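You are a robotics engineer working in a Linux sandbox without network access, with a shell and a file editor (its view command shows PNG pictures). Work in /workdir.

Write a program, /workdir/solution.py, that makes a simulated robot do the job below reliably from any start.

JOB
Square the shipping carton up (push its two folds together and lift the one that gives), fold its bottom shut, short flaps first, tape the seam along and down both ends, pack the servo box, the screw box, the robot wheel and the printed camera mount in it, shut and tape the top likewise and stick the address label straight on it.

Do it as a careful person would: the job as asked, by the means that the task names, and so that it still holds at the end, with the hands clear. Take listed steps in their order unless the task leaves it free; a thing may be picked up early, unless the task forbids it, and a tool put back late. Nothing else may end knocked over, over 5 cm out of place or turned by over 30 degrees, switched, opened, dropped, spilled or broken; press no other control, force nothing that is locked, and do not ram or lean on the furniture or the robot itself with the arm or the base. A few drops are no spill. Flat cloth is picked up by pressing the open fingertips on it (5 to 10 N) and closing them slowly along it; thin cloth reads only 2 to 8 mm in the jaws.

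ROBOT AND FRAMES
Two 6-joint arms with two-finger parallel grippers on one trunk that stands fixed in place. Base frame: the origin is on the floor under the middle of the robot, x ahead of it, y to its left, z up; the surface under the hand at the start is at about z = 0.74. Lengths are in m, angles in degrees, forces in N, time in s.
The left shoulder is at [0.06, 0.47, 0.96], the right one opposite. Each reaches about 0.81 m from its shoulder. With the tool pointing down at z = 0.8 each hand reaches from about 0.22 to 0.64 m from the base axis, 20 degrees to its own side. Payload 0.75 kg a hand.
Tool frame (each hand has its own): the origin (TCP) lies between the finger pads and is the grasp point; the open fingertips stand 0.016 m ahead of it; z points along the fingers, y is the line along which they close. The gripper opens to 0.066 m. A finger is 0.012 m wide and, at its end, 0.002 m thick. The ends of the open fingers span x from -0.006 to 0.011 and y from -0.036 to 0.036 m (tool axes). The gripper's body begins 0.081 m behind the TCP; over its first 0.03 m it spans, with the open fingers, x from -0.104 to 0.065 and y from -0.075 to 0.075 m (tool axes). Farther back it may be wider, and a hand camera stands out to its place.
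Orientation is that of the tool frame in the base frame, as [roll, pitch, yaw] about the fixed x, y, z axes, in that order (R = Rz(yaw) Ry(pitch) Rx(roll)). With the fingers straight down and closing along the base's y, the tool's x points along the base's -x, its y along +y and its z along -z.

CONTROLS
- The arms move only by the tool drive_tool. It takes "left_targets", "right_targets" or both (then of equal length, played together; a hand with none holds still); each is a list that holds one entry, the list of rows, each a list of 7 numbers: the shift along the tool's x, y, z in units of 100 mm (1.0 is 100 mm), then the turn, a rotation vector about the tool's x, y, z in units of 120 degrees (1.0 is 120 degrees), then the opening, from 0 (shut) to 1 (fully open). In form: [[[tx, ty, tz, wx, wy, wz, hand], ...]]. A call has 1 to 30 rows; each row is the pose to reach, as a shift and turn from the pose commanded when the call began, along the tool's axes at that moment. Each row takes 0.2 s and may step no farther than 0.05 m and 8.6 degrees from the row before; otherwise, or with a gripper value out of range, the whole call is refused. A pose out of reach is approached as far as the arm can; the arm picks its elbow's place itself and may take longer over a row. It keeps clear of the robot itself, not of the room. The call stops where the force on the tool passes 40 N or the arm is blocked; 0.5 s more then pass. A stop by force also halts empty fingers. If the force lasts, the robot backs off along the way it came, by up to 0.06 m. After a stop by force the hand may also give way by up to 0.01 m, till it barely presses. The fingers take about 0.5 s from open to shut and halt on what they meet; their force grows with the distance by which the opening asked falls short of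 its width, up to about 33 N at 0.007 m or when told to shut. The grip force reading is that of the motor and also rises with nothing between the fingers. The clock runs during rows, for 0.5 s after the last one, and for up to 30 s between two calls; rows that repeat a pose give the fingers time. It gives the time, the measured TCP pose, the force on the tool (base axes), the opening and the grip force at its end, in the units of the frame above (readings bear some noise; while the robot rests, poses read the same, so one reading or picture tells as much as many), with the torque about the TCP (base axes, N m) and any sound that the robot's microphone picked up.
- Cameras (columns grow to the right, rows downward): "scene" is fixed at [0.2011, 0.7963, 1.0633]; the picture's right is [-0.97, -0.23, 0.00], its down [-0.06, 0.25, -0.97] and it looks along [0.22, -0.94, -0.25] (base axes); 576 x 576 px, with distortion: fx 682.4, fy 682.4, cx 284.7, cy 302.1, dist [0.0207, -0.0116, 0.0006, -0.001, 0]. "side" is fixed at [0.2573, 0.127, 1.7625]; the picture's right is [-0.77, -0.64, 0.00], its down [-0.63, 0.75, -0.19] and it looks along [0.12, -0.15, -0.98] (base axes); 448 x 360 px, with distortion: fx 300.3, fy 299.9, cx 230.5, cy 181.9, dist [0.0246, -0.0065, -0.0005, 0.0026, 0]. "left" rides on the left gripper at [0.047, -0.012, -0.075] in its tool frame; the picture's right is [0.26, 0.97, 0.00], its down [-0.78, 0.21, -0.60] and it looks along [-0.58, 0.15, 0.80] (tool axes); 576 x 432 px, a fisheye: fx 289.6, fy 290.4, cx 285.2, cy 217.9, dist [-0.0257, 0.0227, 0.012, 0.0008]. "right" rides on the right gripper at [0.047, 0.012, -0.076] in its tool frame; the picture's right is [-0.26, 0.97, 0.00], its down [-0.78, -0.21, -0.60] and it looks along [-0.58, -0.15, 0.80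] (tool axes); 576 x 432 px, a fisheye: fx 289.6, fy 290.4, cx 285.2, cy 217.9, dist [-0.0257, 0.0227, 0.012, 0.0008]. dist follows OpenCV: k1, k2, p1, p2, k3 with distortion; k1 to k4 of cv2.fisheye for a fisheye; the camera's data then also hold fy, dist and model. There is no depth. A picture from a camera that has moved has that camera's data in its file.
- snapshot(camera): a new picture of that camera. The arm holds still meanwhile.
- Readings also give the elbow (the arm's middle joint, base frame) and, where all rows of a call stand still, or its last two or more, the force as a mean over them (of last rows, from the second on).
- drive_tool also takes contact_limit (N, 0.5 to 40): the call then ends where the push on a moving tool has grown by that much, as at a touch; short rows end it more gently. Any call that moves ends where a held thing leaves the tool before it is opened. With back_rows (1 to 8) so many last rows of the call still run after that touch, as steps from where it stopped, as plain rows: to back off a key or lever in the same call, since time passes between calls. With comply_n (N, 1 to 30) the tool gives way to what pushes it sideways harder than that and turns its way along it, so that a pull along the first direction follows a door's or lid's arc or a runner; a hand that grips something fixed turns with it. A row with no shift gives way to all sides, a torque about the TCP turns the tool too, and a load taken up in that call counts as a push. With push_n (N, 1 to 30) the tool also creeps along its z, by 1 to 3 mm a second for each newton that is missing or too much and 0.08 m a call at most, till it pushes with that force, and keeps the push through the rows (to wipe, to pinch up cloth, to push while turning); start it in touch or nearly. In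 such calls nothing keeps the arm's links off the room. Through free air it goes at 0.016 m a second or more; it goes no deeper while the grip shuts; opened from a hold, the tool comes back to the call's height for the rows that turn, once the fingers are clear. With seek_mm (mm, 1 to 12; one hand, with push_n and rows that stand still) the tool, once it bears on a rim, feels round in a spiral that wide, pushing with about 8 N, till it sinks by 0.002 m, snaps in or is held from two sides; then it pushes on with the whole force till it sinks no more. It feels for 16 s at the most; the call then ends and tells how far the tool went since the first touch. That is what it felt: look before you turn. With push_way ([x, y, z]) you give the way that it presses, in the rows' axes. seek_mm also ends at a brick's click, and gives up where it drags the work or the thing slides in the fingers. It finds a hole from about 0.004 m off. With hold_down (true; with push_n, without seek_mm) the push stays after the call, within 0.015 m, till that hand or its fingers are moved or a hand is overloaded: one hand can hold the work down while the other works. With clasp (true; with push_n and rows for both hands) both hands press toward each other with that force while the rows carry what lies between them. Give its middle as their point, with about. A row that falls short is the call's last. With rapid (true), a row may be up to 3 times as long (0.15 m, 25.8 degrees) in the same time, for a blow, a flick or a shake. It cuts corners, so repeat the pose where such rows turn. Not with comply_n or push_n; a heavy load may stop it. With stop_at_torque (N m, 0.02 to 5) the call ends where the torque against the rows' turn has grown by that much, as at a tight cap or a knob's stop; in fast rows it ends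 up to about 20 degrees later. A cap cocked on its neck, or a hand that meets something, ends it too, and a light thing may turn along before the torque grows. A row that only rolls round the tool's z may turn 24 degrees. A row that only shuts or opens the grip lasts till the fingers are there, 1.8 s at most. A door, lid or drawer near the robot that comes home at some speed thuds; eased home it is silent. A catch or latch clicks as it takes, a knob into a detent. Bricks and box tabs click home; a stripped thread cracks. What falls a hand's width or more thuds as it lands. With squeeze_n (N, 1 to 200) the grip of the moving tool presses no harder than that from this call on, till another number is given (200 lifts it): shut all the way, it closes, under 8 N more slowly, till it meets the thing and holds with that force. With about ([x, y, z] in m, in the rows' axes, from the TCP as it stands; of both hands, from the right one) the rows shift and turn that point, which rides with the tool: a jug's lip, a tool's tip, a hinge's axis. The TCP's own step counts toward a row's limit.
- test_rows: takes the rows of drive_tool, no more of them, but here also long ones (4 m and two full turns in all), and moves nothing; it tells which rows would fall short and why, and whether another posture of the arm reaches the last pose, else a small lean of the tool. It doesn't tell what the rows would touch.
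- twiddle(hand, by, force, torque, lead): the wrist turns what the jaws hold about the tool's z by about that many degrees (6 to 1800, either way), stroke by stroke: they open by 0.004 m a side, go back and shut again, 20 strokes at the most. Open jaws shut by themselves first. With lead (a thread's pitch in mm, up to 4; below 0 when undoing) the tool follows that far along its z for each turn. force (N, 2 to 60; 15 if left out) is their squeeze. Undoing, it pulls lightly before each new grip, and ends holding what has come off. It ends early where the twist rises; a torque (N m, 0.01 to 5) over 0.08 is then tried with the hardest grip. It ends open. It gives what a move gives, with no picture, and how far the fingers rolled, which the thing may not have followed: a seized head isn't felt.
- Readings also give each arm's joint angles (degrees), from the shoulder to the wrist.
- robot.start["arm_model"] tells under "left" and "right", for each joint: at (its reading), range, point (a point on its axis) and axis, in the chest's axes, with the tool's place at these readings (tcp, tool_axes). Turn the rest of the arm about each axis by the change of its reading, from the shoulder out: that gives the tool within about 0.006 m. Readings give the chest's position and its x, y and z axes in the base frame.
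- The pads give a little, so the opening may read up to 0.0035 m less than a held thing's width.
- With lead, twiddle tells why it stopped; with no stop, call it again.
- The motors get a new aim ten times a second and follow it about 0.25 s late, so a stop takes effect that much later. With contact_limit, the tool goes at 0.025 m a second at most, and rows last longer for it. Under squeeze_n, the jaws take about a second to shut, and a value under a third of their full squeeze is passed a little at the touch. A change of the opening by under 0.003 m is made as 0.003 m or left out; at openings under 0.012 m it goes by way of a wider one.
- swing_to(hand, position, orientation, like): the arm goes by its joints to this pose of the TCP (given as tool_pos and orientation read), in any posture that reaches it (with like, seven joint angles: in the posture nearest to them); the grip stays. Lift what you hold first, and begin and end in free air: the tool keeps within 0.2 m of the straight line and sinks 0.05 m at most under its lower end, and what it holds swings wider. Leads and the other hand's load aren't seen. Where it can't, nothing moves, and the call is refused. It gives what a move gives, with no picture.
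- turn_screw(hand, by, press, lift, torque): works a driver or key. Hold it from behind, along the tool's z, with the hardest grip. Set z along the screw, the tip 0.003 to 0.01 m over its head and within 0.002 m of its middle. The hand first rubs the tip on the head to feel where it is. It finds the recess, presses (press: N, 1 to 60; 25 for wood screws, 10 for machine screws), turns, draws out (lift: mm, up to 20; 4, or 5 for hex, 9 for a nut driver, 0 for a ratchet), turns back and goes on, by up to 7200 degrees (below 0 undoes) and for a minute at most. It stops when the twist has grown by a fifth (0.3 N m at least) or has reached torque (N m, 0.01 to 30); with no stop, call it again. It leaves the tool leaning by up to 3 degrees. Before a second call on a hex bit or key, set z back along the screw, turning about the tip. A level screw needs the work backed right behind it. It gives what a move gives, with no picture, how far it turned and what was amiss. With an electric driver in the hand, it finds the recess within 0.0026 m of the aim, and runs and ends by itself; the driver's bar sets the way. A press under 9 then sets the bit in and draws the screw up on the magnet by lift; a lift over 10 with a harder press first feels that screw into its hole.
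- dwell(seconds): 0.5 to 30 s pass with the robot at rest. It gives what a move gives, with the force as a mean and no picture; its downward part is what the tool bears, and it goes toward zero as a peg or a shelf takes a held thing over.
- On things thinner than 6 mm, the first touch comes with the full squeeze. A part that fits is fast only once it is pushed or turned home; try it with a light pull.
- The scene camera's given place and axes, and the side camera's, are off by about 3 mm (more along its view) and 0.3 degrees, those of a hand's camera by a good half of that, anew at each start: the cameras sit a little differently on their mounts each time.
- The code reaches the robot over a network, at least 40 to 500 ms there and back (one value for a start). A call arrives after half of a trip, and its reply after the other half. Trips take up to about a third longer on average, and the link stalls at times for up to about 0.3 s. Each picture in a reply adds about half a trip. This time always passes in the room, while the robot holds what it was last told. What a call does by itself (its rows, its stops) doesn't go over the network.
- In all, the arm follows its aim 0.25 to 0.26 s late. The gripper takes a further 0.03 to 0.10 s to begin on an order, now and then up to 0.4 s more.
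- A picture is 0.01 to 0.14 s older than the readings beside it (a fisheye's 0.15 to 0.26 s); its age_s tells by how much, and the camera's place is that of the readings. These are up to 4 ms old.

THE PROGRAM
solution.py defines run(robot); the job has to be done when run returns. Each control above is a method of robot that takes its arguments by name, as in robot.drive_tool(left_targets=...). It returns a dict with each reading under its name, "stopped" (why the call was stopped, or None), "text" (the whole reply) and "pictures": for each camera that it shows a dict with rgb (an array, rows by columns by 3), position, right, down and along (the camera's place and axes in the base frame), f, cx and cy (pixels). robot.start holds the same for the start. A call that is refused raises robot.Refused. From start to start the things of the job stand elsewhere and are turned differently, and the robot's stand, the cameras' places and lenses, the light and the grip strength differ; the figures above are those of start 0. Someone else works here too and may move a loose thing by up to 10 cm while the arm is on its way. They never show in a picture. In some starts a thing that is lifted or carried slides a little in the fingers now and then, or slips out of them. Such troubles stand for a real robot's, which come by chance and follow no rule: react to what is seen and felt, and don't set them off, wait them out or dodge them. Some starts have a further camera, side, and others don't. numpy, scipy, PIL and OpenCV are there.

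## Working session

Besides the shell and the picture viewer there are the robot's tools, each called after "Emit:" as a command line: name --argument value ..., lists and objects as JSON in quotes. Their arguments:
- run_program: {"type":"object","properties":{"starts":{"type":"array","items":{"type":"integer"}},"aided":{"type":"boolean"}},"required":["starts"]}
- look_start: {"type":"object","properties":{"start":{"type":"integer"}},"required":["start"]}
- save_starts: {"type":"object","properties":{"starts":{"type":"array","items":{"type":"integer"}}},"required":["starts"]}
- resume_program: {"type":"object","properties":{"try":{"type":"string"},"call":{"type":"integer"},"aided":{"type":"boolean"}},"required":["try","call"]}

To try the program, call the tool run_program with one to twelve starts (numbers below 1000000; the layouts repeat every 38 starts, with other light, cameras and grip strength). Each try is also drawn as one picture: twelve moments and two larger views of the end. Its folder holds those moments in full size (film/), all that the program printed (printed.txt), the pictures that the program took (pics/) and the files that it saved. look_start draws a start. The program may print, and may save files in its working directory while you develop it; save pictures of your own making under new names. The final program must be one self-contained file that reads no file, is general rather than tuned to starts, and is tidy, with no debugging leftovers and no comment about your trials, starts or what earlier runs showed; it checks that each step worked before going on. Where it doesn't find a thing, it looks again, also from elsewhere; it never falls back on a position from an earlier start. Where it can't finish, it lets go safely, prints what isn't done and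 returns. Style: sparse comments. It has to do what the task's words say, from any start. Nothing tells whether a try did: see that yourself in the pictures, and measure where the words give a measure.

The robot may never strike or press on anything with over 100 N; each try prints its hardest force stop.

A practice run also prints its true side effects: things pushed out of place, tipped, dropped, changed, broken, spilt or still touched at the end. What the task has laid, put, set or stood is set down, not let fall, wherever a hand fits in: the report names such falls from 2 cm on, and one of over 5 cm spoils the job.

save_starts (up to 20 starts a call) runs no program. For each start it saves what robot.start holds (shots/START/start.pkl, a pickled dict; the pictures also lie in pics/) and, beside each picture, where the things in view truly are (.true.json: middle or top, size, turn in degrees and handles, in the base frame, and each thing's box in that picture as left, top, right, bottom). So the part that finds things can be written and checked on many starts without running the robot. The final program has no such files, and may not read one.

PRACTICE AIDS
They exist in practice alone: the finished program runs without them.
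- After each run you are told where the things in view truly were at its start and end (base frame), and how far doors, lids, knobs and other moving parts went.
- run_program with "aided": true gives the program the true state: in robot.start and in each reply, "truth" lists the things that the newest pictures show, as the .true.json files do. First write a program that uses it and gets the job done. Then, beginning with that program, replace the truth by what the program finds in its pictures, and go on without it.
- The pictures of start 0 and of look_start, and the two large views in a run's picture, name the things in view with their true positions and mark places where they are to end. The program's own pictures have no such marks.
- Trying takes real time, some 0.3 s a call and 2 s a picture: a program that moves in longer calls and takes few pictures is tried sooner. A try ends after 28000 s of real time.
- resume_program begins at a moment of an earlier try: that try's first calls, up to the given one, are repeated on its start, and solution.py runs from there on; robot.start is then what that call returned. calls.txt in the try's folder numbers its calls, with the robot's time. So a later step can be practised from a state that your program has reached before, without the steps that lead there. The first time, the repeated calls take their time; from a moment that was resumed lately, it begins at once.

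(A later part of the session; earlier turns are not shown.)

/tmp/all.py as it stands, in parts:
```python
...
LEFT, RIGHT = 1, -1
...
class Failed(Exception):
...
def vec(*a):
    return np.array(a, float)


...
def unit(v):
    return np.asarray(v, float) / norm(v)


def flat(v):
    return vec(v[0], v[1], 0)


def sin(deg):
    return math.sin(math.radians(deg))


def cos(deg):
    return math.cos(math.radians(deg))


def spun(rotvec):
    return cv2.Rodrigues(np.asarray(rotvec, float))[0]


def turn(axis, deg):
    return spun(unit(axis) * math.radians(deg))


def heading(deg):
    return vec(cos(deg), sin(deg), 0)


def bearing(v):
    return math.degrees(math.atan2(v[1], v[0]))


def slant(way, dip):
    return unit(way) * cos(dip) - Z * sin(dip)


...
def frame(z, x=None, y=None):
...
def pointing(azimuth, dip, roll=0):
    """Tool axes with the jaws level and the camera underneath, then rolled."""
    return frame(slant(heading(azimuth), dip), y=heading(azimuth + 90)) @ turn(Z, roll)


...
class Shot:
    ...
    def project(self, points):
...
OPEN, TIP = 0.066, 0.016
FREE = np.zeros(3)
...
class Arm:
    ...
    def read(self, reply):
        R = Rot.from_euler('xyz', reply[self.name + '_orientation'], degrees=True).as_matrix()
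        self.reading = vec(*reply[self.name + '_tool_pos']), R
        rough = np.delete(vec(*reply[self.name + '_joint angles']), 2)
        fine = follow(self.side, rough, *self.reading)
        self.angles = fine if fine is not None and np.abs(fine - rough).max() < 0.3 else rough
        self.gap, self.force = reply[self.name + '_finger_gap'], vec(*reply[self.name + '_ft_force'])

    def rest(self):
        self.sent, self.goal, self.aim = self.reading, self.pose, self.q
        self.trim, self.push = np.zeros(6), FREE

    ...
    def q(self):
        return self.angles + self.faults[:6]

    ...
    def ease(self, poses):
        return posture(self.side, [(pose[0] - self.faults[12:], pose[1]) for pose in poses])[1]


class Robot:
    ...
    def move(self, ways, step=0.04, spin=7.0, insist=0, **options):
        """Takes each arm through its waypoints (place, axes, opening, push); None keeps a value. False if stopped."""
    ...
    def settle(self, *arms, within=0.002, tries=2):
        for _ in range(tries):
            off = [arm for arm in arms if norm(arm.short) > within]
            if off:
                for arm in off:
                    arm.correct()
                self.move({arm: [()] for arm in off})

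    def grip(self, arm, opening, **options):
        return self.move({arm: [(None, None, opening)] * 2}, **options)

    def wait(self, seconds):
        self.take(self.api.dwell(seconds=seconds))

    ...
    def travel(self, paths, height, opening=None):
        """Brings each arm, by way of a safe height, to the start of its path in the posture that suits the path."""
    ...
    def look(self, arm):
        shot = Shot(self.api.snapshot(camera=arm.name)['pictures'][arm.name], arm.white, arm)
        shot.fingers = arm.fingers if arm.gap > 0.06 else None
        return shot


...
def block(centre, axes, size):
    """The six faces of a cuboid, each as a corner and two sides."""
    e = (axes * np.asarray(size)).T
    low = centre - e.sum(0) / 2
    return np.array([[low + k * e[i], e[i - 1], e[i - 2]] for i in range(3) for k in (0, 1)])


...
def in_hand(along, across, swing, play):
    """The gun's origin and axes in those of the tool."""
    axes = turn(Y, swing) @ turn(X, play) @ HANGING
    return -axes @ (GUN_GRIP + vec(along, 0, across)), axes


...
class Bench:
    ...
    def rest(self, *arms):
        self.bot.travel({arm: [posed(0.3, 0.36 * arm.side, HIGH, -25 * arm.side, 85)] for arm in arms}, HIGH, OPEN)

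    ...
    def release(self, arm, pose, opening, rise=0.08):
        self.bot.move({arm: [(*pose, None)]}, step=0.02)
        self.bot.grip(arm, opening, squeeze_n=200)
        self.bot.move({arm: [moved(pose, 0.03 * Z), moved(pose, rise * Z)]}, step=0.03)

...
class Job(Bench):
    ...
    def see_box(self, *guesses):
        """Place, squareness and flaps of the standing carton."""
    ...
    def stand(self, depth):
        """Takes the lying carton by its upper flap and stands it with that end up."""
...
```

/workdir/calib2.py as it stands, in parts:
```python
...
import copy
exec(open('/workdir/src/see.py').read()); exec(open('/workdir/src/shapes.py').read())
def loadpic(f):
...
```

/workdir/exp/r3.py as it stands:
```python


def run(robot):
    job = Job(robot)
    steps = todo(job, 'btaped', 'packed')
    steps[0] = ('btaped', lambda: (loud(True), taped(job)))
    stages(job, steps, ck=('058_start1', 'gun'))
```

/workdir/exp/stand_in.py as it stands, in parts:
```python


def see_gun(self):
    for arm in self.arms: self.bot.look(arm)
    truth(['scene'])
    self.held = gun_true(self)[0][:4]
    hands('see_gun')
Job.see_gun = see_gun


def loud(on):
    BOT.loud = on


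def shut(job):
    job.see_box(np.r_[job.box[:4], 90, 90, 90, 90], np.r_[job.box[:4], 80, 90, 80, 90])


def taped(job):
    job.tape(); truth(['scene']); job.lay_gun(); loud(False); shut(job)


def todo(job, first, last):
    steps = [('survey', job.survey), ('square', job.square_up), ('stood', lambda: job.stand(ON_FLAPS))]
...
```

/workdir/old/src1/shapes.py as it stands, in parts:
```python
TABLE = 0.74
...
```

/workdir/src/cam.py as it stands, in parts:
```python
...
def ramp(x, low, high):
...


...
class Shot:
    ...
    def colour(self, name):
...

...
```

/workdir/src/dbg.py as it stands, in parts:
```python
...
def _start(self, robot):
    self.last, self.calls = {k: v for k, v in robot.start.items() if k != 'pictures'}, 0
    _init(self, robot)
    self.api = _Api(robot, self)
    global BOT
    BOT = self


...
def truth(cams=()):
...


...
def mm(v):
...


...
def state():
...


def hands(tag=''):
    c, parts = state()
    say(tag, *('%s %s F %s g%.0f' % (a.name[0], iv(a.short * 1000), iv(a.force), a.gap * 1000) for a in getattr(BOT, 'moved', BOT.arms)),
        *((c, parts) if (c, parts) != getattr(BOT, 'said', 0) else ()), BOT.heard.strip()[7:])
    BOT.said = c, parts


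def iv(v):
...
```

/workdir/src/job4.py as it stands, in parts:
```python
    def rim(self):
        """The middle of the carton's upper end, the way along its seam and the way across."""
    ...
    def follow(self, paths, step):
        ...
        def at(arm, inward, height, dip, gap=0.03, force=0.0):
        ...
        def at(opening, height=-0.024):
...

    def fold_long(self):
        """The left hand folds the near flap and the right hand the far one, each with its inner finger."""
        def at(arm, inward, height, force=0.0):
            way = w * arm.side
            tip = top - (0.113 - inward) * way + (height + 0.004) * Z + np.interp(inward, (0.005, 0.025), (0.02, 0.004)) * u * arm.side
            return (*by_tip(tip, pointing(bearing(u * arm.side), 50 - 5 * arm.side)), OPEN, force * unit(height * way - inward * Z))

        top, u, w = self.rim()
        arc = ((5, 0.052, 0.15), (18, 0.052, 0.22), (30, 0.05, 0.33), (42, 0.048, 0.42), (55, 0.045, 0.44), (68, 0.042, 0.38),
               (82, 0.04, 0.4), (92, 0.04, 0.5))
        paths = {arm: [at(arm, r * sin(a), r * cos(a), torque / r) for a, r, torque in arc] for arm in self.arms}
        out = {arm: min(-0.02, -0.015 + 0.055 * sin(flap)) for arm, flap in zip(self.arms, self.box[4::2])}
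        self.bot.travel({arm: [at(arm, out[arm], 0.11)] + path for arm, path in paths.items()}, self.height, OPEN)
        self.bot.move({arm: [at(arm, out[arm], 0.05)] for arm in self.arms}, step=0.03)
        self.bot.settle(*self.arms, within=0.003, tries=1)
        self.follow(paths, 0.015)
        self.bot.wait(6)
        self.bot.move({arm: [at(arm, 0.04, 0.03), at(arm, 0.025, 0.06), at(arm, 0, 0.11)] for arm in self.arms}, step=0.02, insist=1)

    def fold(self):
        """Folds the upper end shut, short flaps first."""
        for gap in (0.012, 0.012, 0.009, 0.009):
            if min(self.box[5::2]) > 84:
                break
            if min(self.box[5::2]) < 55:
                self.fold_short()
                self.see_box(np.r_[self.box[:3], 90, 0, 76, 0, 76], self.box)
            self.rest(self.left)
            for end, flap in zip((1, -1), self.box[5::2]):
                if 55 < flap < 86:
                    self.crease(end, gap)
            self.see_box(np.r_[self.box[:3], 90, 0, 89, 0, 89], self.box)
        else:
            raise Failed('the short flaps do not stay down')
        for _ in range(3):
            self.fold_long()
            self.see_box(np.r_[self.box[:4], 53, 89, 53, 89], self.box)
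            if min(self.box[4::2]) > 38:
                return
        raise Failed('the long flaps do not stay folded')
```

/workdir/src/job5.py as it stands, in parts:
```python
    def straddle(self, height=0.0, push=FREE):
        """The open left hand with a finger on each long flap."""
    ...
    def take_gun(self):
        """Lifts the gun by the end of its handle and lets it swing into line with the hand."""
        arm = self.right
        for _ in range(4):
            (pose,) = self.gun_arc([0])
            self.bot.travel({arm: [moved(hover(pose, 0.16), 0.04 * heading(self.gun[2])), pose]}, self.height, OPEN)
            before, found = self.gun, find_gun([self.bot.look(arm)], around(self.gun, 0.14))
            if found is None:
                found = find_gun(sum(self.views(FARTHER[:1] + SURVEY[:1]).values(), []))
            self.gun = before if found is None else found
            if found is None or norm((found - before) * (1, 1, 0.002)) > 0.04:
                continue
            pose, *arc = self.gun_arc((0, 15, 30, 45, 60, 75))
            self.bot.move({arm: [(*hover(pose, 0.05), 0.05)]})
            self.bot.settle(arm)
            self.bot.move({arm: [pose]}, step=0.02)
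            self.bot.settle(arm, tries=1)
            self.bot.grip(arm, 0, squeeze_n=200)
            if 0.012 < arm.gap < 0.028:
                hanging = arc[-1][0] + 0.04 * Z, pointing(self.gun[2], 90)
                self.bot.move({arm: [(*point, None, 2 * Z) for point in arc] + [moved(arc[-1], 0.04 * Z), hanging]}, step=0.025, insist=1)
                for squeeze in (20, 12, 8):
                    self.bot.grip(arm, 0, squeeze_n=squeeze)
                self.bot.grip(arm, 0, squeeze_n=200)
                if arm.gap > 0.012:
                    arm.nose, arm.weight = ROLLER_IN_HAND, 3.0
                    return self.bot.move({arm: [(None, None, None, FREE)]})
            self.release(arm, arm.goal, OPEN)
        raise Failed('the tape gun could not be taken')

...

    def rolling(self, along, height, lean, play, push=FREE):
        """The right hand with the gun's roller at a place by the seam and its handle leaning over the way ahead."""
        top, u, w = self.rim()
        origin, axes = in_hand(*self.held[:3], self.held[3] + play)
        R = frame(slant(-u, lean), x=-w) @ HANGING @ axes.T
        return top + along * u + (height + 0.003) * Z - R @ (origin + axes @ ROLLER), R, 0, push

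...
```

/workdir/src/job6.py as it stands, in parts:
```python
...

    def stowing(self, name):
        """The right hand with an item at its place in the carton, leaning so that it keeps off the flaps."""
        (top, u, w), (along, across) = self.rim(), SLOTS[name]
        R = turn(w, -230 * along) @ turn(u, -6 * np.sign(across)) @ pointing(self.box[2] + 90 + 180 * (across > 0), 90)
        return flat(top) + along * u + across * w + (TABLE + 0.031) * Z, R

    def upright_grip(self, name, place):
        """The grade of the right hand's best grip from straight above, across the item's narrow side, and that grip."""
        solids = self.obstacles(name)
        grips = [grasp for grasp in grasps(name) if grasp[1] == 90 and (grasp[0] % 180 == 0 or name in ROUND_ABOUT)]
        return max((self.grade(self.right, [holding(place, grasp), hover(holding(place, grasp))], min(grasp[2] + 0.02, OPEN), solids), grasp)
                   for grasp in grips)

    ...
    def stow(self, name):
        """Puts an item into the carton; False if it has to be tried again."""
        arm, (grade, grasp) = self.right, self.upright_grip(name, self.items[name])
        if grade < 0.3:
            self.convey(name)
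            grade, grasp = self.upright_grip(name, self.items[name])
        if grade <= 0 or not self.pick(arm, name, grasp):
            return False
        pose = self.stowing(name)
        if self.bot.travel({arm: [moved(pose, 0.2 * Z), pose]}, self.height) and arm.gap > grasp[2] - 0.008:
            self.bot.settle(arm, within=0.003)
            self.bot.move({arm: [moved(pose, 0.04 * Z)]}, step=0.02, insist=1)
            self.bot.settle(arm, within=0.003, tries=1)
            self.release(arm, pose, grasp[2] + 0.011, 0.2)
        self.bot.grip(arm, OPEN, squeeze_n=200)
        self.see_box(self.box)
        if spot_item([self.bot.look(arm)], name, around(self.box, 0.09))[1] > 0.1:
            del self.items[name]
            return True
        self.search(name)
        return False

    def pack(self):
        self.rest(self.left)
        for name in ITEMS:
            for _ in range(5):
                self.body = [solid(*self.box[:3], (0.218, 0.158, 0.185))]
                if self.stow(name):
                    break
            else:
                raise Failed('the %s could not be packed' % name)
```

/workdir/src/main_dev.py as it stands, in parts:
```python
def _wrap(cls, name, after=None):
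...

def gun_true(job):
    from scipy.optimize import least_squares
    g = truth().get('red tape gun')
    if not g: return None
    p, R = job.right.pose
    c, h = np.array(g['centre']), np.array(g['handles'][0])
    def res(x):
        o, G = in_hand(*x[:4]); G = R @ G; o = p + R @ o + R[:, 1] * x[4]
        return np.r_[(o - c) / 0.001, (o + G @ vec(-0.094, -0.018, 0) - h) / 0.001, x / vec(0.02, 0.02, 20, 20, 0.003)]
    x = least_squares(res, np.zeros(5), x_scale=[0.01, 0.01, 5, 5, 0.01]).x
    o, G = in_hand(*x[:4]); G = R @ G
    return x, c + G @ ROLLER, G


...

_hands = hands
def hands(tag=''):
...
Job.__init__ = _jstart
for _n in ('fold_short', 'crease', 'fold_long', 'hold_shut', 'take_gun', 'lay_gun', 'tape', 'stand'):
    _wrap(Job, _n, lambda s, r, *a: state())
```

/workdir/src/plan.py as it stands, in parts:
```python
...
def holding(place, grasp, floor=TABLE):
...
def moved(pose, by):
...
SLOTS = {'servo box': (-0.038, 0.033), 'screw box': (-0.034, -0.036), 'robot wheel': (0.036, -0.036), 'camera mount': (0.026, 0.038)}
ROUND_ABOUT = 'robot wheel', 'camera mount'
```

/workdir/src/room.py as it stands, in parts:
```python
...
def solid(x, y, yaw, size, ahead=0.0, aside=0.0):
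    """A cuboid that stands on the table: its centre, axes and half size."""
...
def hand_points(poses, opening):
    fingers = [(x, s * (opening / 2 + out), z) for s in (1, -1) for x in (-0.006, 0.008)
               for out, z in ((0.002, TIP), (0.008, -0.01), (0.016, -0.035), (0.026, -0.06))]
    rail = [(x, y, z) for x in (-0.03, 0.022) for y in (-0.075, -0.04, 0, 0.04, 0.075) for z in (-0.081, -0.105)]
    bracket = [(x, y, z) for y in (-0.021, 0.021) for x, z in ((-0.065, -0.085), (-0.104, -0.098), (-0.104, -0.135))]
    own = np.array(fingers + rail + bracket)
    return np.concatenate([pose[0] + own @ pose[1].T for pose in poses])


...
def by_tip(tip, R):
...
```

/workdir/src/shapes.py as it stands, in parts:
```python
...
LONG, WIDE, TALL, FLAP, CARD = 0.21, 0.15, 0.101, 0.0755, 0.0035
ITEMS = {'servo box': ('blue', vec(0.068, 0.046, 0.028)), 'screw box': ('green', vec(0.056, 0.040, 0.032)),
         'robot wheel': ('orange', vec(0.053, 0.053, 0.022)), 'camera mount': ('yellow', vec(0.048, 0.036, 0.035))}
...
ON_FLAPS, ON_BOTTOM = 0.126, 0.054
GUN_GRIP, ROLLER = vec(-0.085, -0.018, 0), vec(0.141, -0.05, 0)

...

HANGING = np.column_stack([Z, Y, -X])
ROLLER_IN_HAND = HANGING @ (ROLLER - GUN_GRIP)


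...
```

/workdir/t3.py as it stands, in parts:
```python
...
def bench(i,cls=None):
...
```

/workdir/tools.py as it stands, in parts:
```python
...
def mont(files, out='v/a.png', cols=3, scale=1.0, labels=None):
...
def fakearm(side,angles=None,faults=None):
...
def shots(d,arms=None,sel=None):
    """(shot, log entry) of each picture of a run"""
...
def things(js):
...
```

View /workdir/v/a.png

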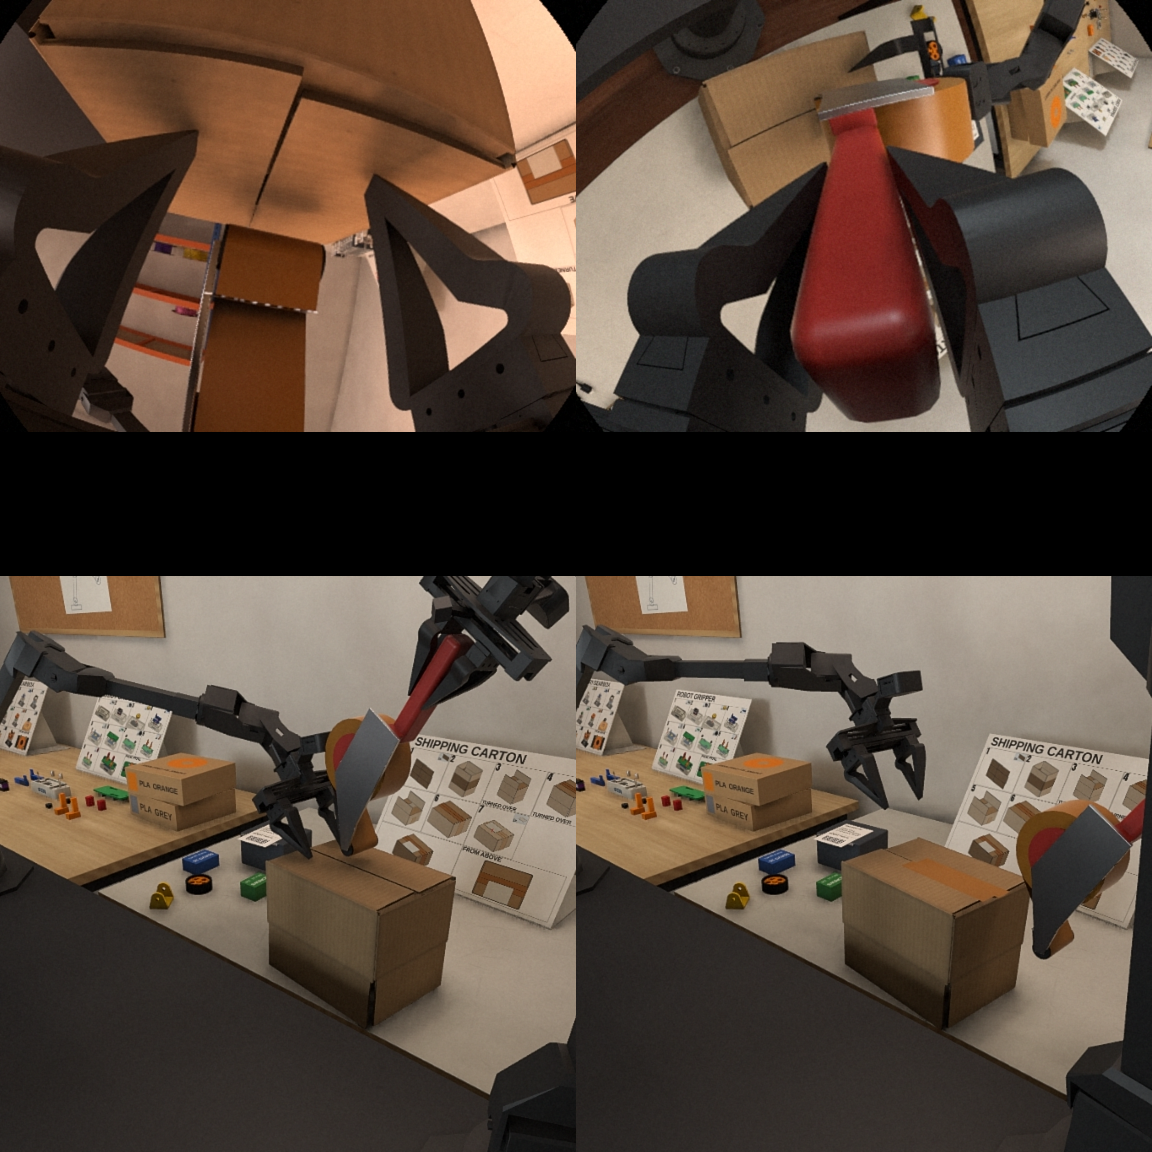

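```bash
cd /workdir && cat > g1.py <<'E'
from tools import *
from scipy.optimize import least_squares
def true_held(j,T):
    a=fakearm(RIGHT,j['right']['angles'],j['right']['faults']); p,R=a.pose; g=T['red tape gun']
    c, h = np.array(g['centre']), np.array(g['handles'][0])
    def res(x):
        o, G = in_hand(*x[:4]); G = R @ G; o = p + R @ o + R[:, 1] * x[4]
        return np.r_[(o - c) / 0.001, (o + G @ vec(-0.094, -0.018, 0) - h) / 0.001, x / vec(0.02, 0.02, 20, 20, 0.003)]
    x = least_squares(res, np.zeros(5), x_scale=[0.01, 0.01, 5, 5, 0.01]).x
    o, G = in_hand(*x[:4]); return x,c,R@G,(p,R)
def draw(s,pts,col,k=2):
    px=s.project(np.array(pts))
    cv2.polylines(s.im,[(px*k*16).astype(np.int32)],False,col,1,cv2.LINE_AA,4)
def line(a,b): return [a+(b-a)*t for t in np.linspace(0,1,12)]
if __name__=='__main__':
    d='runs/060_start1'; S=shots(d,sel=(0,1,2,3,4,5)); ims=[]
    for i in (0,3):
        x,c,G,_=true_held(S[i+2][1],things([S[i+2][1]])); print(x)
        for s,j in S[i:i+2]:
            s.im=cv2.resize(s.rgb[...,::-1],None,fx=2,fy=2,interpolation=cv2.INTER_CUBIC)
            for f in block(vec(-0.0915,-0.018,0),np.eye(3),(0.123,0.02,0.033)):
                for a,b in ((f[0],f[0]+f[1]),(f[0],f[0]+f[2]),(f[0]+f[1],f[0]+f[1]+f[2]),(f[0]+f[2],f[0]+f[1]+f[2])): draw(s,line(c+G@a,c+G@b),(0,255,0))
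            for z in (-0.024,0.024):
                draw(s,[c+G@vec(0.036+0.0525*cos(t),0.01+0.0525*sin(t),z) for t in range(0,361,10)],(255,255,0))
                draw(s,[c+G@vec(0.141+0.012*cos(t),-0.05+0.012*sin(t),z) for t in range(0,361,10)],(255,0,255))
            ims.append(s.im[130:864,300:900] if s.arm.side==LEFT else s.im[0:734,380:980])
    mont(ims,'v/a.png',4,0.75)
E
python3 g1.py
```

```text
[-0.0092 -0.0048 -4.9098  0.2662  0.0046]
[-0.0091 -0.0036 -6.5812  3.0077  0.0055]
```

View /workdir/v/a.png

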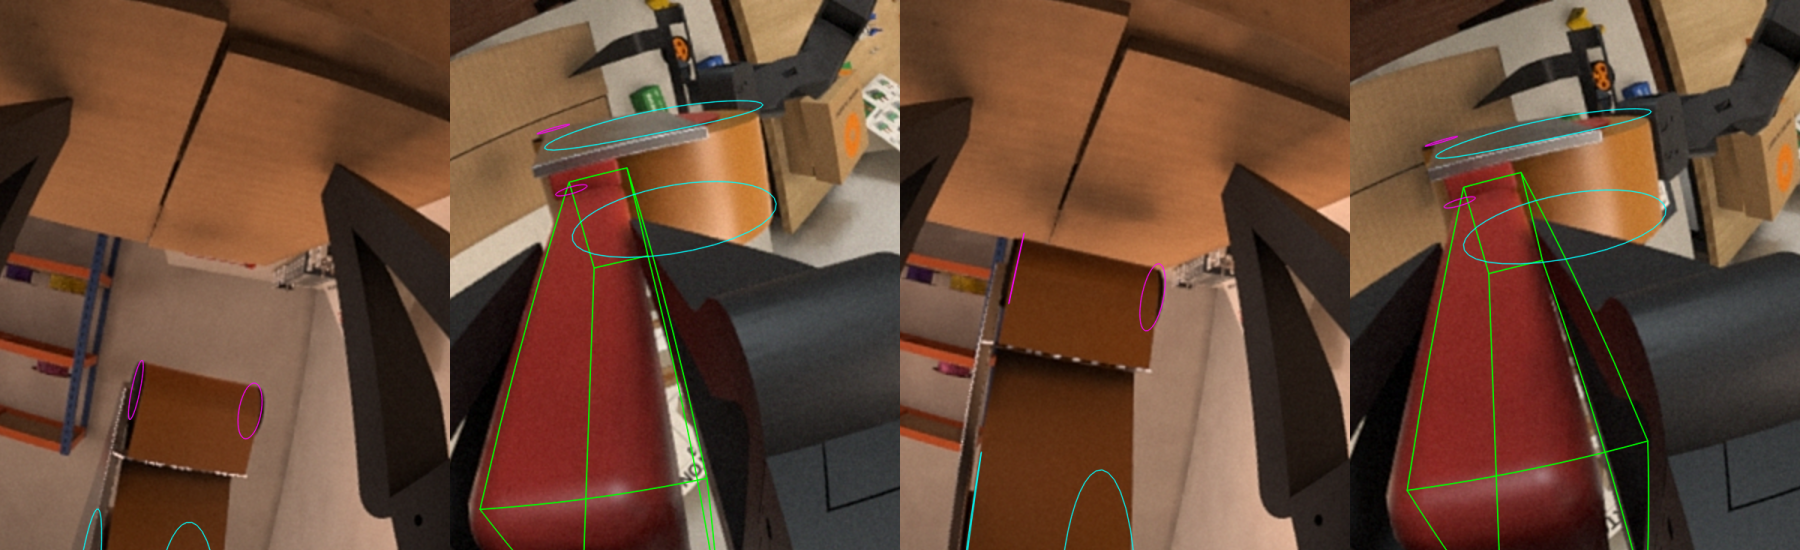

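```bash
cd /workdir && cat > g2.py <<'E'
from g1 import *
d='runs/060_start1'; S=shots(d,sel=(0,1,2,3,4,5)); D=[]
for i,px in ((0,[(314.7,382.3),(228.7,369.7)]),(3,[(316.7,312.3),(212,295)])):
    x,c,G,_=true_held(S[i+2][1],things([S[i+2][1]])); D.append((S[i][0],c,G,np.array(px)))
r=least_squares(lambda x:np.concatenate([(s.project(np.array([c+G@vec(x[0],x[1],x[2]),c+G@vec(x[0],x[1],x[3])]))-px).ravel() for s,c,G,px in D]),[0.13,-0.02,-0.024,0.024]); print(r.x,r.fun)
s=S[3][0]
for p in ((260,260),(250,380),(200,130),(350,150)): print(p,s.a[p[1],p[0]],s.b[p[1],p[0]],s.light[p[1],p[0]])
s2=S[0][0]
mont([(255*s.colour('orange')).astype(np.uint8)[...,None].repeat(3,2),(255*s2.colour('orange')).astype(np.uint8)[...,None].repeat(3,2),(255*s.colour('dark')).astype(np.uint8)[...,None].repeat(3,2)],cols=3,scale=0.6)
E
python3 g2.py; sed -n 60,102p src/cam.py
```

```text
[ 0.1255 -0.027   0.025  -0.0261] [-2.0999 -0.1995 -0.3839  0.1933  1.574   0.7991  0.4773 -0.8878]
(260, 260) 0.389573335647583 -0.7624350786209106 -0.48137569427490234
(250, 380) 0.42943859100341797 -0.5584920644760132 -0.4695258140563965
(200, 130) 0.19900751113891602 -0.23704850673675537 -0.444089412689209
(350, 150) 0.22100305557250977 -0.28071367740631104 -0.023136615753173828

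    def colour(self, name):
        if name not in self.maps:
            self.maps[name] = COLOURS[name](self.a, self.b, self.light).astype(np.float32)
        return self.maps[name]

    def project(self, points):
        q, k = (points - self.eye) @ self.axes, self.k
        if self.fisheye:
            r = np.hypot(q[..., 0], q[..., 1]) + 1e-12
            t = np.minimum(np.arctan2(r, q[..., 2]), 1.45)
            return q[..., :2] * (t * np.polyval([*k[3::-1], 1], t * t) / r)[..., None] * self.f + self.c
        x, y = (np.clip(q[..., i] / np.maximum(q[..., 2], 1e-3), -1.5, 1.5) for i in (0, 1))
        r2 = x * x + y * y
        g = 1 + r2 * (k[0] + r2 * (k[1] + r2 * k[4]))
        return np.stack([x * g + 2 * k[2] * x * y + k[3] * (r2 + 2 * x * x),
                         y * g + k[2] * (r2 + 2 * y * y) + 2 * k[3] * x * y], -1) * self.f + self.c

    def rays(self, px):
        d = (px - self.c) / self.f
        if self.fisheye:
            r = t = np.minimum(np.linalg.norm(d, axis=-1), 1.3) + 1e-12
            for _ in range(6):
                t = r / np.polyval([*self.k[3::-1], 1], t * t)
            q = np.concatenate([d * (np.sin(t) / r)[..., None], np.cos(t)[..., None]], -1)
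        else:
            d = cv2.undistortPoints(d.reshape(-1, 1, 2), np.eye(3), self.k).reshape(d.shape)
            q = np.concatenate([d, np.ones(d.shape[:-1] + (1,))], -1)
        return q / np.linalg.norm(q, axis=-1, keepdims=True) @ self.axes.T

    def at(self, image, px):
        maps = px.astype(np.float32).reshape(len(px), -1, 2)
        out = cv2.remap(image, maps[..., 0], maps[..., 1], cv2.INTER_LINEAR, borderMode=cv2.BORDER_REPLICATE)
        return out.reshape(px.shape[:-1] + image.shape[2:])

    def inside(self, px):
        h, w = self.rgb.shape[:2]
        ok = (px[..., 0] > 4) & (px[..., 0] < w - 5) & (px[..., 1] > 4) & (px[..., 1] < h - 5)
        if self.fingers is not None:
            ok &= self.at(self.fingers, px) < 0.5
        return ok & (np.linalg.norm(px - self.c, axis=-1) < 310) if self.fisheye else ok
```

View /workdir/v/a.png

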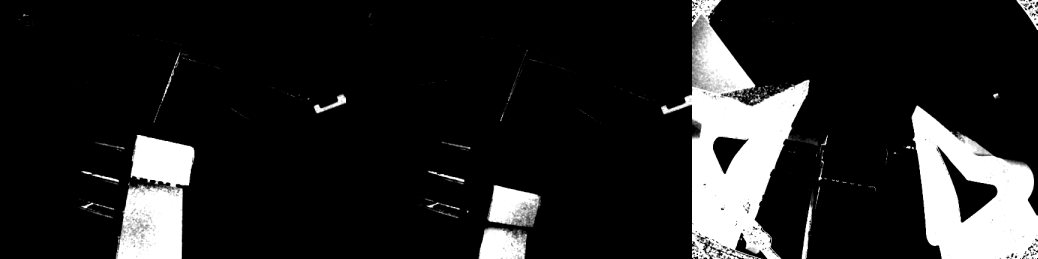

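```bash
cd /workdir
python3 - <<'E'
import re
def sub(f,a,b):
    s=open(f).read(); assert s.count(a)==1,(f,a,s.count(a)); open(f,'w').write(s.replace(a,b))
def cut(f,a,b,new):
    s=open(f).read(); i=s.index(a); j=s.index(b,i) if b else len(s); open(f,'w').write(s[:i]+new+s[j:])
sub('src/cam.py',"    'red':","    'tape': lambda a, b, v: ramp(a - b, 0.62, 0.82) * ramp(a, 0.18, 0.28) * ramp(-b, 0.25, 0.4),\n    'red':")
sub('src/room.py',"    own = np.array(fingers + rail + bracket)","    camera = [(0.065, y, z) for y in (-0.025, 0.025) for z in (-0.078, -0.11)]\n    own = np.array(fingers + rail + bracket + camera)")
cut('src/shapes.py',"\n\nHANGING =",None,"")
sub('src/shapes.py',"GUN_GRIP, ROLLER = vec(-0.085, -0.018, 0), vec(0.141, -0.05, 0)","GUN_GRIP, ROLLER = vec(-0.085, -0.018, 0), vec(0, -0.032, 0.233)")
sub('src/job5.py',"arm.nose, arm.weight = ROLLER_IN_HAND, 3.0","arm.nose, arm.weight = turn(X, 2) @ ROLLER, 3.0")
cut('src/job5.py',"    def rolling(",None,'''    def rolling(self, along, height, lean, play=0, push=FREE):
        """The right hand with the gun's roller at a place by the seam and its handle leaning over the way ahead."""
        top, u, w = self.rim()
        nose = turn(X, play) @ self.right.nose
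        R = frame(slant(-u, lean), x=-w) @ spun(np.cross(unit(nose), unit(ROLLER)))
        return top + along * u + (height + 0.003) * Z - R @ nose, R, 0, push

    def see_roller(self, along=None):
        """Finds the roller with the left camera: in the air, or only its place across the seam while it rolls."""
        arm, (top, u, w), shot = self.right, self.rim(), self.bot.look(self.left)
        p, R = arm.pose
        centre = p + R @ arm.nose
        if along is not None:
            centre = top + along * u + 0.015 * Z + (centre - top) @ w * w
        up, k = unit(np.cross(centre - shot.eye, w)), np.arange(-80, 81) / 1000
        tape = 2 * shot.at(shot.colour('tape'), shot.project(centre + k[:, None, None] * w + k[:, None] * up)) - 1
        bands = np.convolve(tape[:, 85:110].mean(1) + 1, np.ones(55), 'same') / 96
        i = int(np.flatnonzero(bands > bands.max() - 0.02).mean())
        if bands.max() < 0.5 or abs(k[i]) > 0.06:
            return False
        low = k[40 + np.cumsum(tape[i - 15:i + 16, 40:120].mean(0)).argmin()]
        arm.nose = arm.nose + X * k[i] / (R[:, 0] @ w) + Y * (low + 0.012) / (R[:, 1] @ up) * (along is None)
        return True

    def tape(self):
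        """Tapes from the middle of the seam to its right end and down the wall, and cuts."""
        def roll(*where, step=0.012):
            self.bot.move({self.left: [self.straddle(0, hold)], arm: [moved(self.rolling(*where), aside * w)]}, step=step, insist=1)
            return self.bot.heard

        def steer():
            return np.clip(aside + 0.7 * (arm.short @ w - aside), -0.02, 0.02)

        arm, (top, u, w), hold, aside = self.right, self.rim(), -16 * Z, 0.0
        self.bot.travel({arm: [self.rolling(0.02, 0.07, 55), self.rolling(0, 0, 45, -9), self.rolling(0.122, -0.06, 4)]}, 1.15)
        for height in (0.04, 0.026):
            if not self.see_roller():
                raise Failed('the tape gun is not to be seen')
            roll(-0.024, height, 55, step=0.03)
            self.bot.settle(arm)
        self.see_roller()
        roll(-0.024, 0.012, 53)
        for along, lean in ((-0.024, 47), (-0.008, 45), (0.01, 45), (0.03, 45), (0.05, 42), (0.07, 34), (0.086, 22), (0.098, 12)):
            roll(along, 0.012, lean, -9, 1.5 * u - 4.5 * Z)
            self.see_roller(along)
            aside = steer()
        hold = hold + 4 * u
        roll(0.108, 0.012, 5, 0, 2 * u)
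        roll(0.13, 0.01, 4, 0, 2 * u)
        aside = steer()
        roll(0.13 + max(0, arm.short @ u), 0, 3)
        wall = 0.12
        for height in (0, -0.012, -0.026, -0.04, -0.054, -0.064):
            roll(wall, height, 3, 0, -6.5 * u)
            wall, aside = np.clip(wall - arm.short @ u, 0.106, 0.13), steer()
        roll(0.135, -0.055, 4)
        aside = 0.0
        roll(0.14, -0.042, 52, step=0.03)
        self.bot.settle(arm)
        for out, force in ((0.01, 0), (0.004, 3), (0.002, 5), (0, 6), (-0.002, 7), (-0.004, 8), (-0.006, 9)):
            if 'snap' in roll(wall + out, -0.042, 53, 0, -force * u):
                break
        roll(0.17, -0.03, 54, step=0.02)
        self.bot.move({self.left: [self.straddle(), self.straddle(0.08)]}, step=0.02, insist=1)
''')
cut('src/job4.py',"    def fold_long(","    def fold(",'''    def at_long(self, arm, inward, height, force=0.0):
        """The left hand at the near flap, the right hand at the far one, with the inner finger at a place from the hinge."""
        top, u, w = self.rim()
        way = w * arm.side
        tip = top - (0.113 - inward) * way + (height + 0.004) * Z + np.interp(inward, (0.005, 0.025), (0.02, 0.004)) * u * arm.side
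        return (*by_tip(tip, pointing(bearing(u * arm.side), 50 - 5 * arm.side)), OPEN, force * unit(height * way - inward * Z))

    def bend_long(self, starts, arc, leave):
        """Turns both long flaps at once along an arc (angle, radius, torque)."""
        paths = {arm: [self.at_long(arm, r * sin(a), r * cos(a), torque / r) for a, r, torque in arc] for arm in self.arms}
        starts = dict(zip(self.arms, starts))
        self.bot.travel({arm: [self.at_long(arm, starts[arm], 0.11)] + path for arm, path in paths.items()}, self.height, OPEN)
        self.bot.move({arm: [self.at_long(arm, starts[arm], 0.05)] for arm in self.arms}, step=0.03)
        self.bot.settle(*self.arms, within=0.003, tries=1)
        self.follow(paths, 0.015)
        self.bot.wait(6)
        self.bot.move({arm: [self.at_long(arm, *spot) for spot in leave] for arm in self.arms}, step=0.02, insist=1)

    def fold_long(self):
        arc = ((-25, 0.054, 0), (-10, 0.052, 0.1), (5, 0.052, 0.15), (18, 0.052, 0.22), (30, 0.05, 0.33), (42, 0.048, 0.42), (55, 0.045, 0.44),
               (68, 0.042, 0.38), (82, 0.04, 0.4), (92, 0.04, 0.5))
        self.bend_long([min(-0.02, -0.015 + 0.075 * sin(flap)) for flap in self.box[4::2]],
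                       [point for point in arc if point[0] > min(*self.box[4::2], 0) - 5], ((0.04, 0.03), (0.025, 0.06), (0, 0.11)))

    def spread(self):
        """Bends the long flaps outwards, so that a hand fits between them."""
        for more in (0, 8, 16):
            if max(self.box[4::2]) < -22:
                return
            arc = ((5, 0.055, 0), (-8, 0.055, -0.15), (-22, 0.054, -0.25), (-36, 0.052, -0.35), (-48, 0.05, -0.4), (-56 - more, 0.048, -0.42))
            self.bend_long([0.02 + 0.075 * sin(flap) for flap in self.box[4::2]], arc, ((-0.02, 0.05), (-0.01, 0.11)))
            self.see_box(np.r_[self.box[:4], -32, 0, -32, 0], self.box)
        if max(self.box[4::2]) > -15:
            raise Failed('the long flaps do not stay spread')

''')
cut('src/plan.py',"SLOTS =","ROUND_ABOUT","SLOTS = {'servo box': (-1, 1), 'screw box': (-1, -1), 'robot wheel': (1, -1), 'camera mount': (1, 1)}\n")
cut('src/job6.py',"    def stowing(","    def upright_grip",'''    def stowing(self, name, height=0.0):
        """The right hand with an item over its place in the carton, leaning so that it keeps off the flaps."""
        (top, u, w), (end, side) = self.rim(), SLOTS[name]
        R = turn(w, -6 * end) @ turn(u, 13 * side) @ pointing(bearing(-end * u), 90)
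        along = np.interp(height, (0.035, 0.05), (0.041, 0.03))
        return flat(top) + along * end * u + 0.032 * side * w + (TABLE + 0.038 + height) * Z, R

    def lower(self, name):
        """Brings the held item down into the carton; False if something is in the way."""
        arm = self.right
        for height in (0.09, 0.07, 0.05, 0.035, 0.018, 0):
            self.bot.move({arm: [self.stowing(name, height)]}, step=0.02)
            if arm.pose[0][2] > self.stowing(name, height)[0][2] + 0.012:
                return False
            self.bot.settle(arm, within=0.003, tries=int(height in (0.09, 0.035)))
        return True

''')
cut('src/job6.py',"        pose = self.stowing(name)\n","        self.see_box(self.box)",'''        self.bot.travel({arm: [self.stowing(name, 0.18), self.stowing(name)]}, self.height)
        down = arm.gap > grasp[2] - 0.008 and self.lower(name)
        if down:
            self.bot.grip(arm, grasp[2] + 0.012, squeeze_n=200)
        self.bot.move({arm: [self.stowing(name, height) for height in (0.035, 0.05, 0.18) if height > arm.pose[0][2] - TABLE - 0.038]}, step=0.025, insist=1)
        if not down and arm.gap > grasp[2] - 0.008:
            pose = holding(self.items[name], grasp)
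            self.bot.travel({arm: [moved(pose, 0.02 * Z), pose]}, self.height)
            self.release(arm, pose, min(grasp[2] + 0.016, OPEN))
        self.bot.grip(arm, OPEN, squeeze_n=200)
''')
sub('src/job6.py',"""        self.rest(self.left)
        for name in ITEMS:
            for _ in range(5):
                self.body = [solid(*self.box[:3], (0.218, 0.158, 0.185))]
""","""        for name in ITEMS:
            for _ in range(5):
                self.spread()
                self.rest(self.left)
                self.body = [solid(*self.box[:3], (0.218, 0.2, 0.18))]
""")
cut('src/main_dev.py',"def gun_true(job)","_hands = hands",'''def true_rim(job):
    top, u, w = job.rim(); c = truth().get('shipping carton')
    if not c: return top, u, w
    u = heading(c['yaw']) * np.sign(heading(c['yaw']) @ u); w = np.cross(Z, u); f = np.array(c['centre'])
    return f + w * 0.0769 * np.sign((top - f) @ w) + TALL / 2 * Z, u, w


def gun_state(job):
    from scipy.optimize import least_squares
    g = truth().get('red tape gun')
    if not g or not job.right.weight: return ''
    p, R = job.right.pose
    c, h, H = np.array(g['centre']), np.array(g['handles'][0]), np.column_stack([Z, Y, -X])
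    def held(x):
        G = R @ turn(Y, x[2]) @ turn(X, x[3]) @ H
        return p - G @ (GUN_GRIP + vec(x[0], 0, x[1])) + R[:, 1] * x[4], G
    def res(x):
        o, G = held(x)
        return np.r_[(o - c) / 0.001, (o + G @ vec(-0.094, -0.018, 0) - h) / 0.001, x / vec(0.02, 0.02, 20, 20, 0.003)]
    G = held(least_squares(res, np.zeros(5), x_scale=[0.01, 0.01, 5, 5, 0.01]).x)[1]
    ro = c + G @ vec(0.141, -0.05, 0); top, u, w = true_rim(job); B = np.column_stack([u, w, Z]); g = B.T @ G
    return 'n %s/%s ro %s phi %.0f/%.0f' % (iv(R.T @ (ro - p) * 1000), iv(job.right.nose * 1000), iv((ro - top - 0.003 * Z) @ B * 1000), math.degrees(math.atan2(-g[2, 0], -g[0, 0])), math.degrees(math.asin(g[2, 2])))


''')
sub('src/main_dev.py',"'lay_gun', 'tape', 'stand')","'lay_gun', 'tape', 'stand', 'spread', 'tip_over')")
s=open('src/main_dev.py').read()+"_wrap(Job, 'lower', lambda s, r, *a: (a[0], r, iv(s.right.short * 1000), *state()))\n"
open('src/main_dev.py','w').write(s)
cut('exp/stand_in.py',"def see_gun","def loud","")
sub('exp/stand_in.py',"    job.tape(); truth","    job.right.nose = turn(X, 2) @ ROLLER; truth(['scene']); job.tape(); truth")
sub('src/dbg.py',"getattr(BOT, 'moved', BOT.arms))","getattr(BOT, 'moved', BOT.arms)[-1 if BOT.loud == 1 else 0:])")
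sub('src/dbg.py',"    global BOT\n","    self.loud = 0\n    global BOT\n")
E
cat > t7.py <<'E'
from t3 import *
b=bench(1,Job)
round=lambda x:int(max(x,-99))
for site in ((0.33,-0.14,-82),(0.37,-0.17,-92),(0.35,-0.12,-73),(0.38,-0.14,-82)):
    b.box=np.r_[site,90,0,0,0,0]; b.depth=ON_BOTTOM; top,u,w=b.rim()
    print(site,[round(b.right.ease([b.stowing(n,0.18),b.stowing(n)])) for n in ITEMS],[round(a.ease([b.at_long(a,*k) for k in ((0.02,0.11),(0.02,0.05),(-0.04,0.027),(-0.055,0.11),(-0.055,0.05),(0.04,0))])) for a in b.arms])
for n in ITEMS:
    P=hand_points([b.stowing(n)],0.06); q=(P-top)@np.column_stack([u,w,Z]); print(n,mm(q.min(0)),mm(q.max(0)))
E
python3 t7.py; ./b.sh exp/stand_in.py exp/r3.py
```

```text
(0.33, -0.14, -82) [28, 34, 37, 33] [13, 32]
(0.37, -0.17, -92) [27, 33, 37, 35] [20, 33]
(0.35, -0.12, -73) [30, 30, 33, 35] [10, 19]
(0.38, -0.14, -82) [32, 29, 33, 36] [18, 22]
servo box [-98 -65 -90] [77 87 58]
screw box [-98 -87 -90] [77 65 58]
robot wheel [-77 -87 -90] [98 65 58]
camera mount [-77 -65 -90] [98 87 58]
```

Emit:
resume_program --try "058_start1" --call 142 --aided true

```text
start 1: the program ran to its end; ended at 377 s after 110 calls; force stops 0; side effects: order back bottom is still touched; order front bottom is still touched; tape gun is still touched; picture: runs/061_start1/film.png
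truly, at the start (base frame, m): shipping carton middle [0.392, -0.043, 0.742], turned -77.0 degrees; servo box middle [0.318, 0.176, 0.754], turned -115.0 degrees; shipping carton inside top [0.349, -0.053, 0.818], turned -77.0 degrees; screw box middle [0.414, 0.184, 0.756], turned -37.0 degrees; robot wheel middle [0.418, 0.288, 0.751], turned 68.0 degrees; printed camera mount middle [0.33, 0.297, 0.757], turned 37.0 degrees; address label middle [0.592, 0.253, 0.815], turned -87.0 degrees; shipping carton left bottom flap middle [0.303, -0.032, 0.748], turned to 0.0 degrees (shut 90.0, open 0.0); shipping carton front bottom flap middle [0.305, -0.062, 0.742], turned to 0.0 degrees (shut 90.0, open 0.0); shipping carton left wall middle [0.385, -0.013, 0.748], turned to 2.0 degrees (shut 90.0, open 0.0); shipping carton back bottom flap middle [0.339, -0.208, 0.751], turned to 0.0 degrees (shut 90.0, open 0.0); shipping carton back wall middle [0.425, -0.189, 0.751], turned to 178.0 degrees (shut 90.0, open 0.0); shipping carton right bottom flap middle [0.349, -0.237, 0.744], turned to -0.0 degrees (shut 90.0, open 0.0); shipping carton left top flap middle [0.468, 0.005, 0.748], turned to 0.0 degrees (shut 90.0, open 0.0); shipping carton front top flap middle [0.479, -0.023, 0.742], turned to 0.0 degrees (shut 90.0, open 0.0); shipping carton back top flap middle [0.512, -0.169, 0.751], turned to 0.0 degrees (shut 90.0, open 0.0)
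truly, at the end (base frame, m): shipping carton middle [0.439, -0.113, 0.866], turned 104.0 degrees; servo box middle [0.49, 0.362, 0.754], turned -179.0 degrees; shipping carton inside top [0.364, -0.131, 0.911], turned 104.0 degrees; screw box middle [0.478, 0.182, 0.756], turned -179.0 degrees; robot wheel middle [0.418, 0.288, 0.751], turned 68.0 degrees; printed camera mount middle [0.33, 0.297, 0.757], turned 37.0 degrees; address label middle [0.592, 0.253, 0.815], turned -87.0 degrees; shipping carton right bottom flap middle [0.345, -0.062, 0.913], turned to 90.5 degrees (shut 90.0, open 0.0); shipping carton right wall middle [0.338, -0.024, 0.866], turned to 87.4 degrees (shut 90.0, open 0.0); shipping carton back bottom flap middle [0.325, -0.134, 0.917], turned to 90.3 degrees (shut 90.0, open 0.0); shipping carton front bottom flap middle [0.401, -0.122, 0.917], turned to 90.3 degrees (shut 90.0, open 0.0); red tape gun middle [0.419, -0.351, 1.018], turned 106.0 degrees; shipping carton back wall middle [0.288, -0.143, 0.866], turned to 92.6 degrees (shut 90.0, open 0.0); shipping carton left bottom flap middle [0.381, -0.194, 0.913], turned to 90.0 degrees (shut 90.0, open 0.0); shipping carton right top flap middle [0.338, -0.024, 0.782], turned to 0.0 degrees (shut 90.0, open 0.0); shipping carton back top flap middle [0.287, -0.143, 0.778], turned to -0.6 degrees (shut 90.0, open 0.0)
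truly, parts that move: shipping carton left bottom flap turns from 90 (shut) to 0 (open) degrees: 0 at the start, 0 to 90.2 on the way, 90 at the end; shipping carton front bottom flap turns from 90 (shut) to 0 (open) degrees: 0 at the start, 0 to 90.3 on the way, 90.3 at the end; shipping carton left wall turns from 90 (shut) to 0 (open) degrees: 2 at the start, 2 to 87.4 on the way, 87.4 at the end; shipping carton back bottom flap turns from 90 (shut) to 0 (open) degrees: 0 at the start, 0 to 90.3 on the way, 90.3 at the end; shipping carton back wall turns from 90 (shut) to 0 (open) degrees: 178 at the start, 92.6 to 178 on the way, 92.6 at the end; shipping carton right bottom flap turns from 90 (shut) to 0 (open) degrees: -0 at the start, -0 to 90.5 on the way, 90.5 at the end; shipping carton left top flap turns from 90 (shut) to 0 (open) degrees: 0 at the start, 0 to 0 on the way, -0 at the end; shipping carton front top flap turns from 90 (shut) to 0 (open) degrees: 0 at the start, 0 to 0.3 on the way, 0.3 at the end
FAILED Failed('the right hand cannot reach [ 0.44 -0.48  1.  ]')
```

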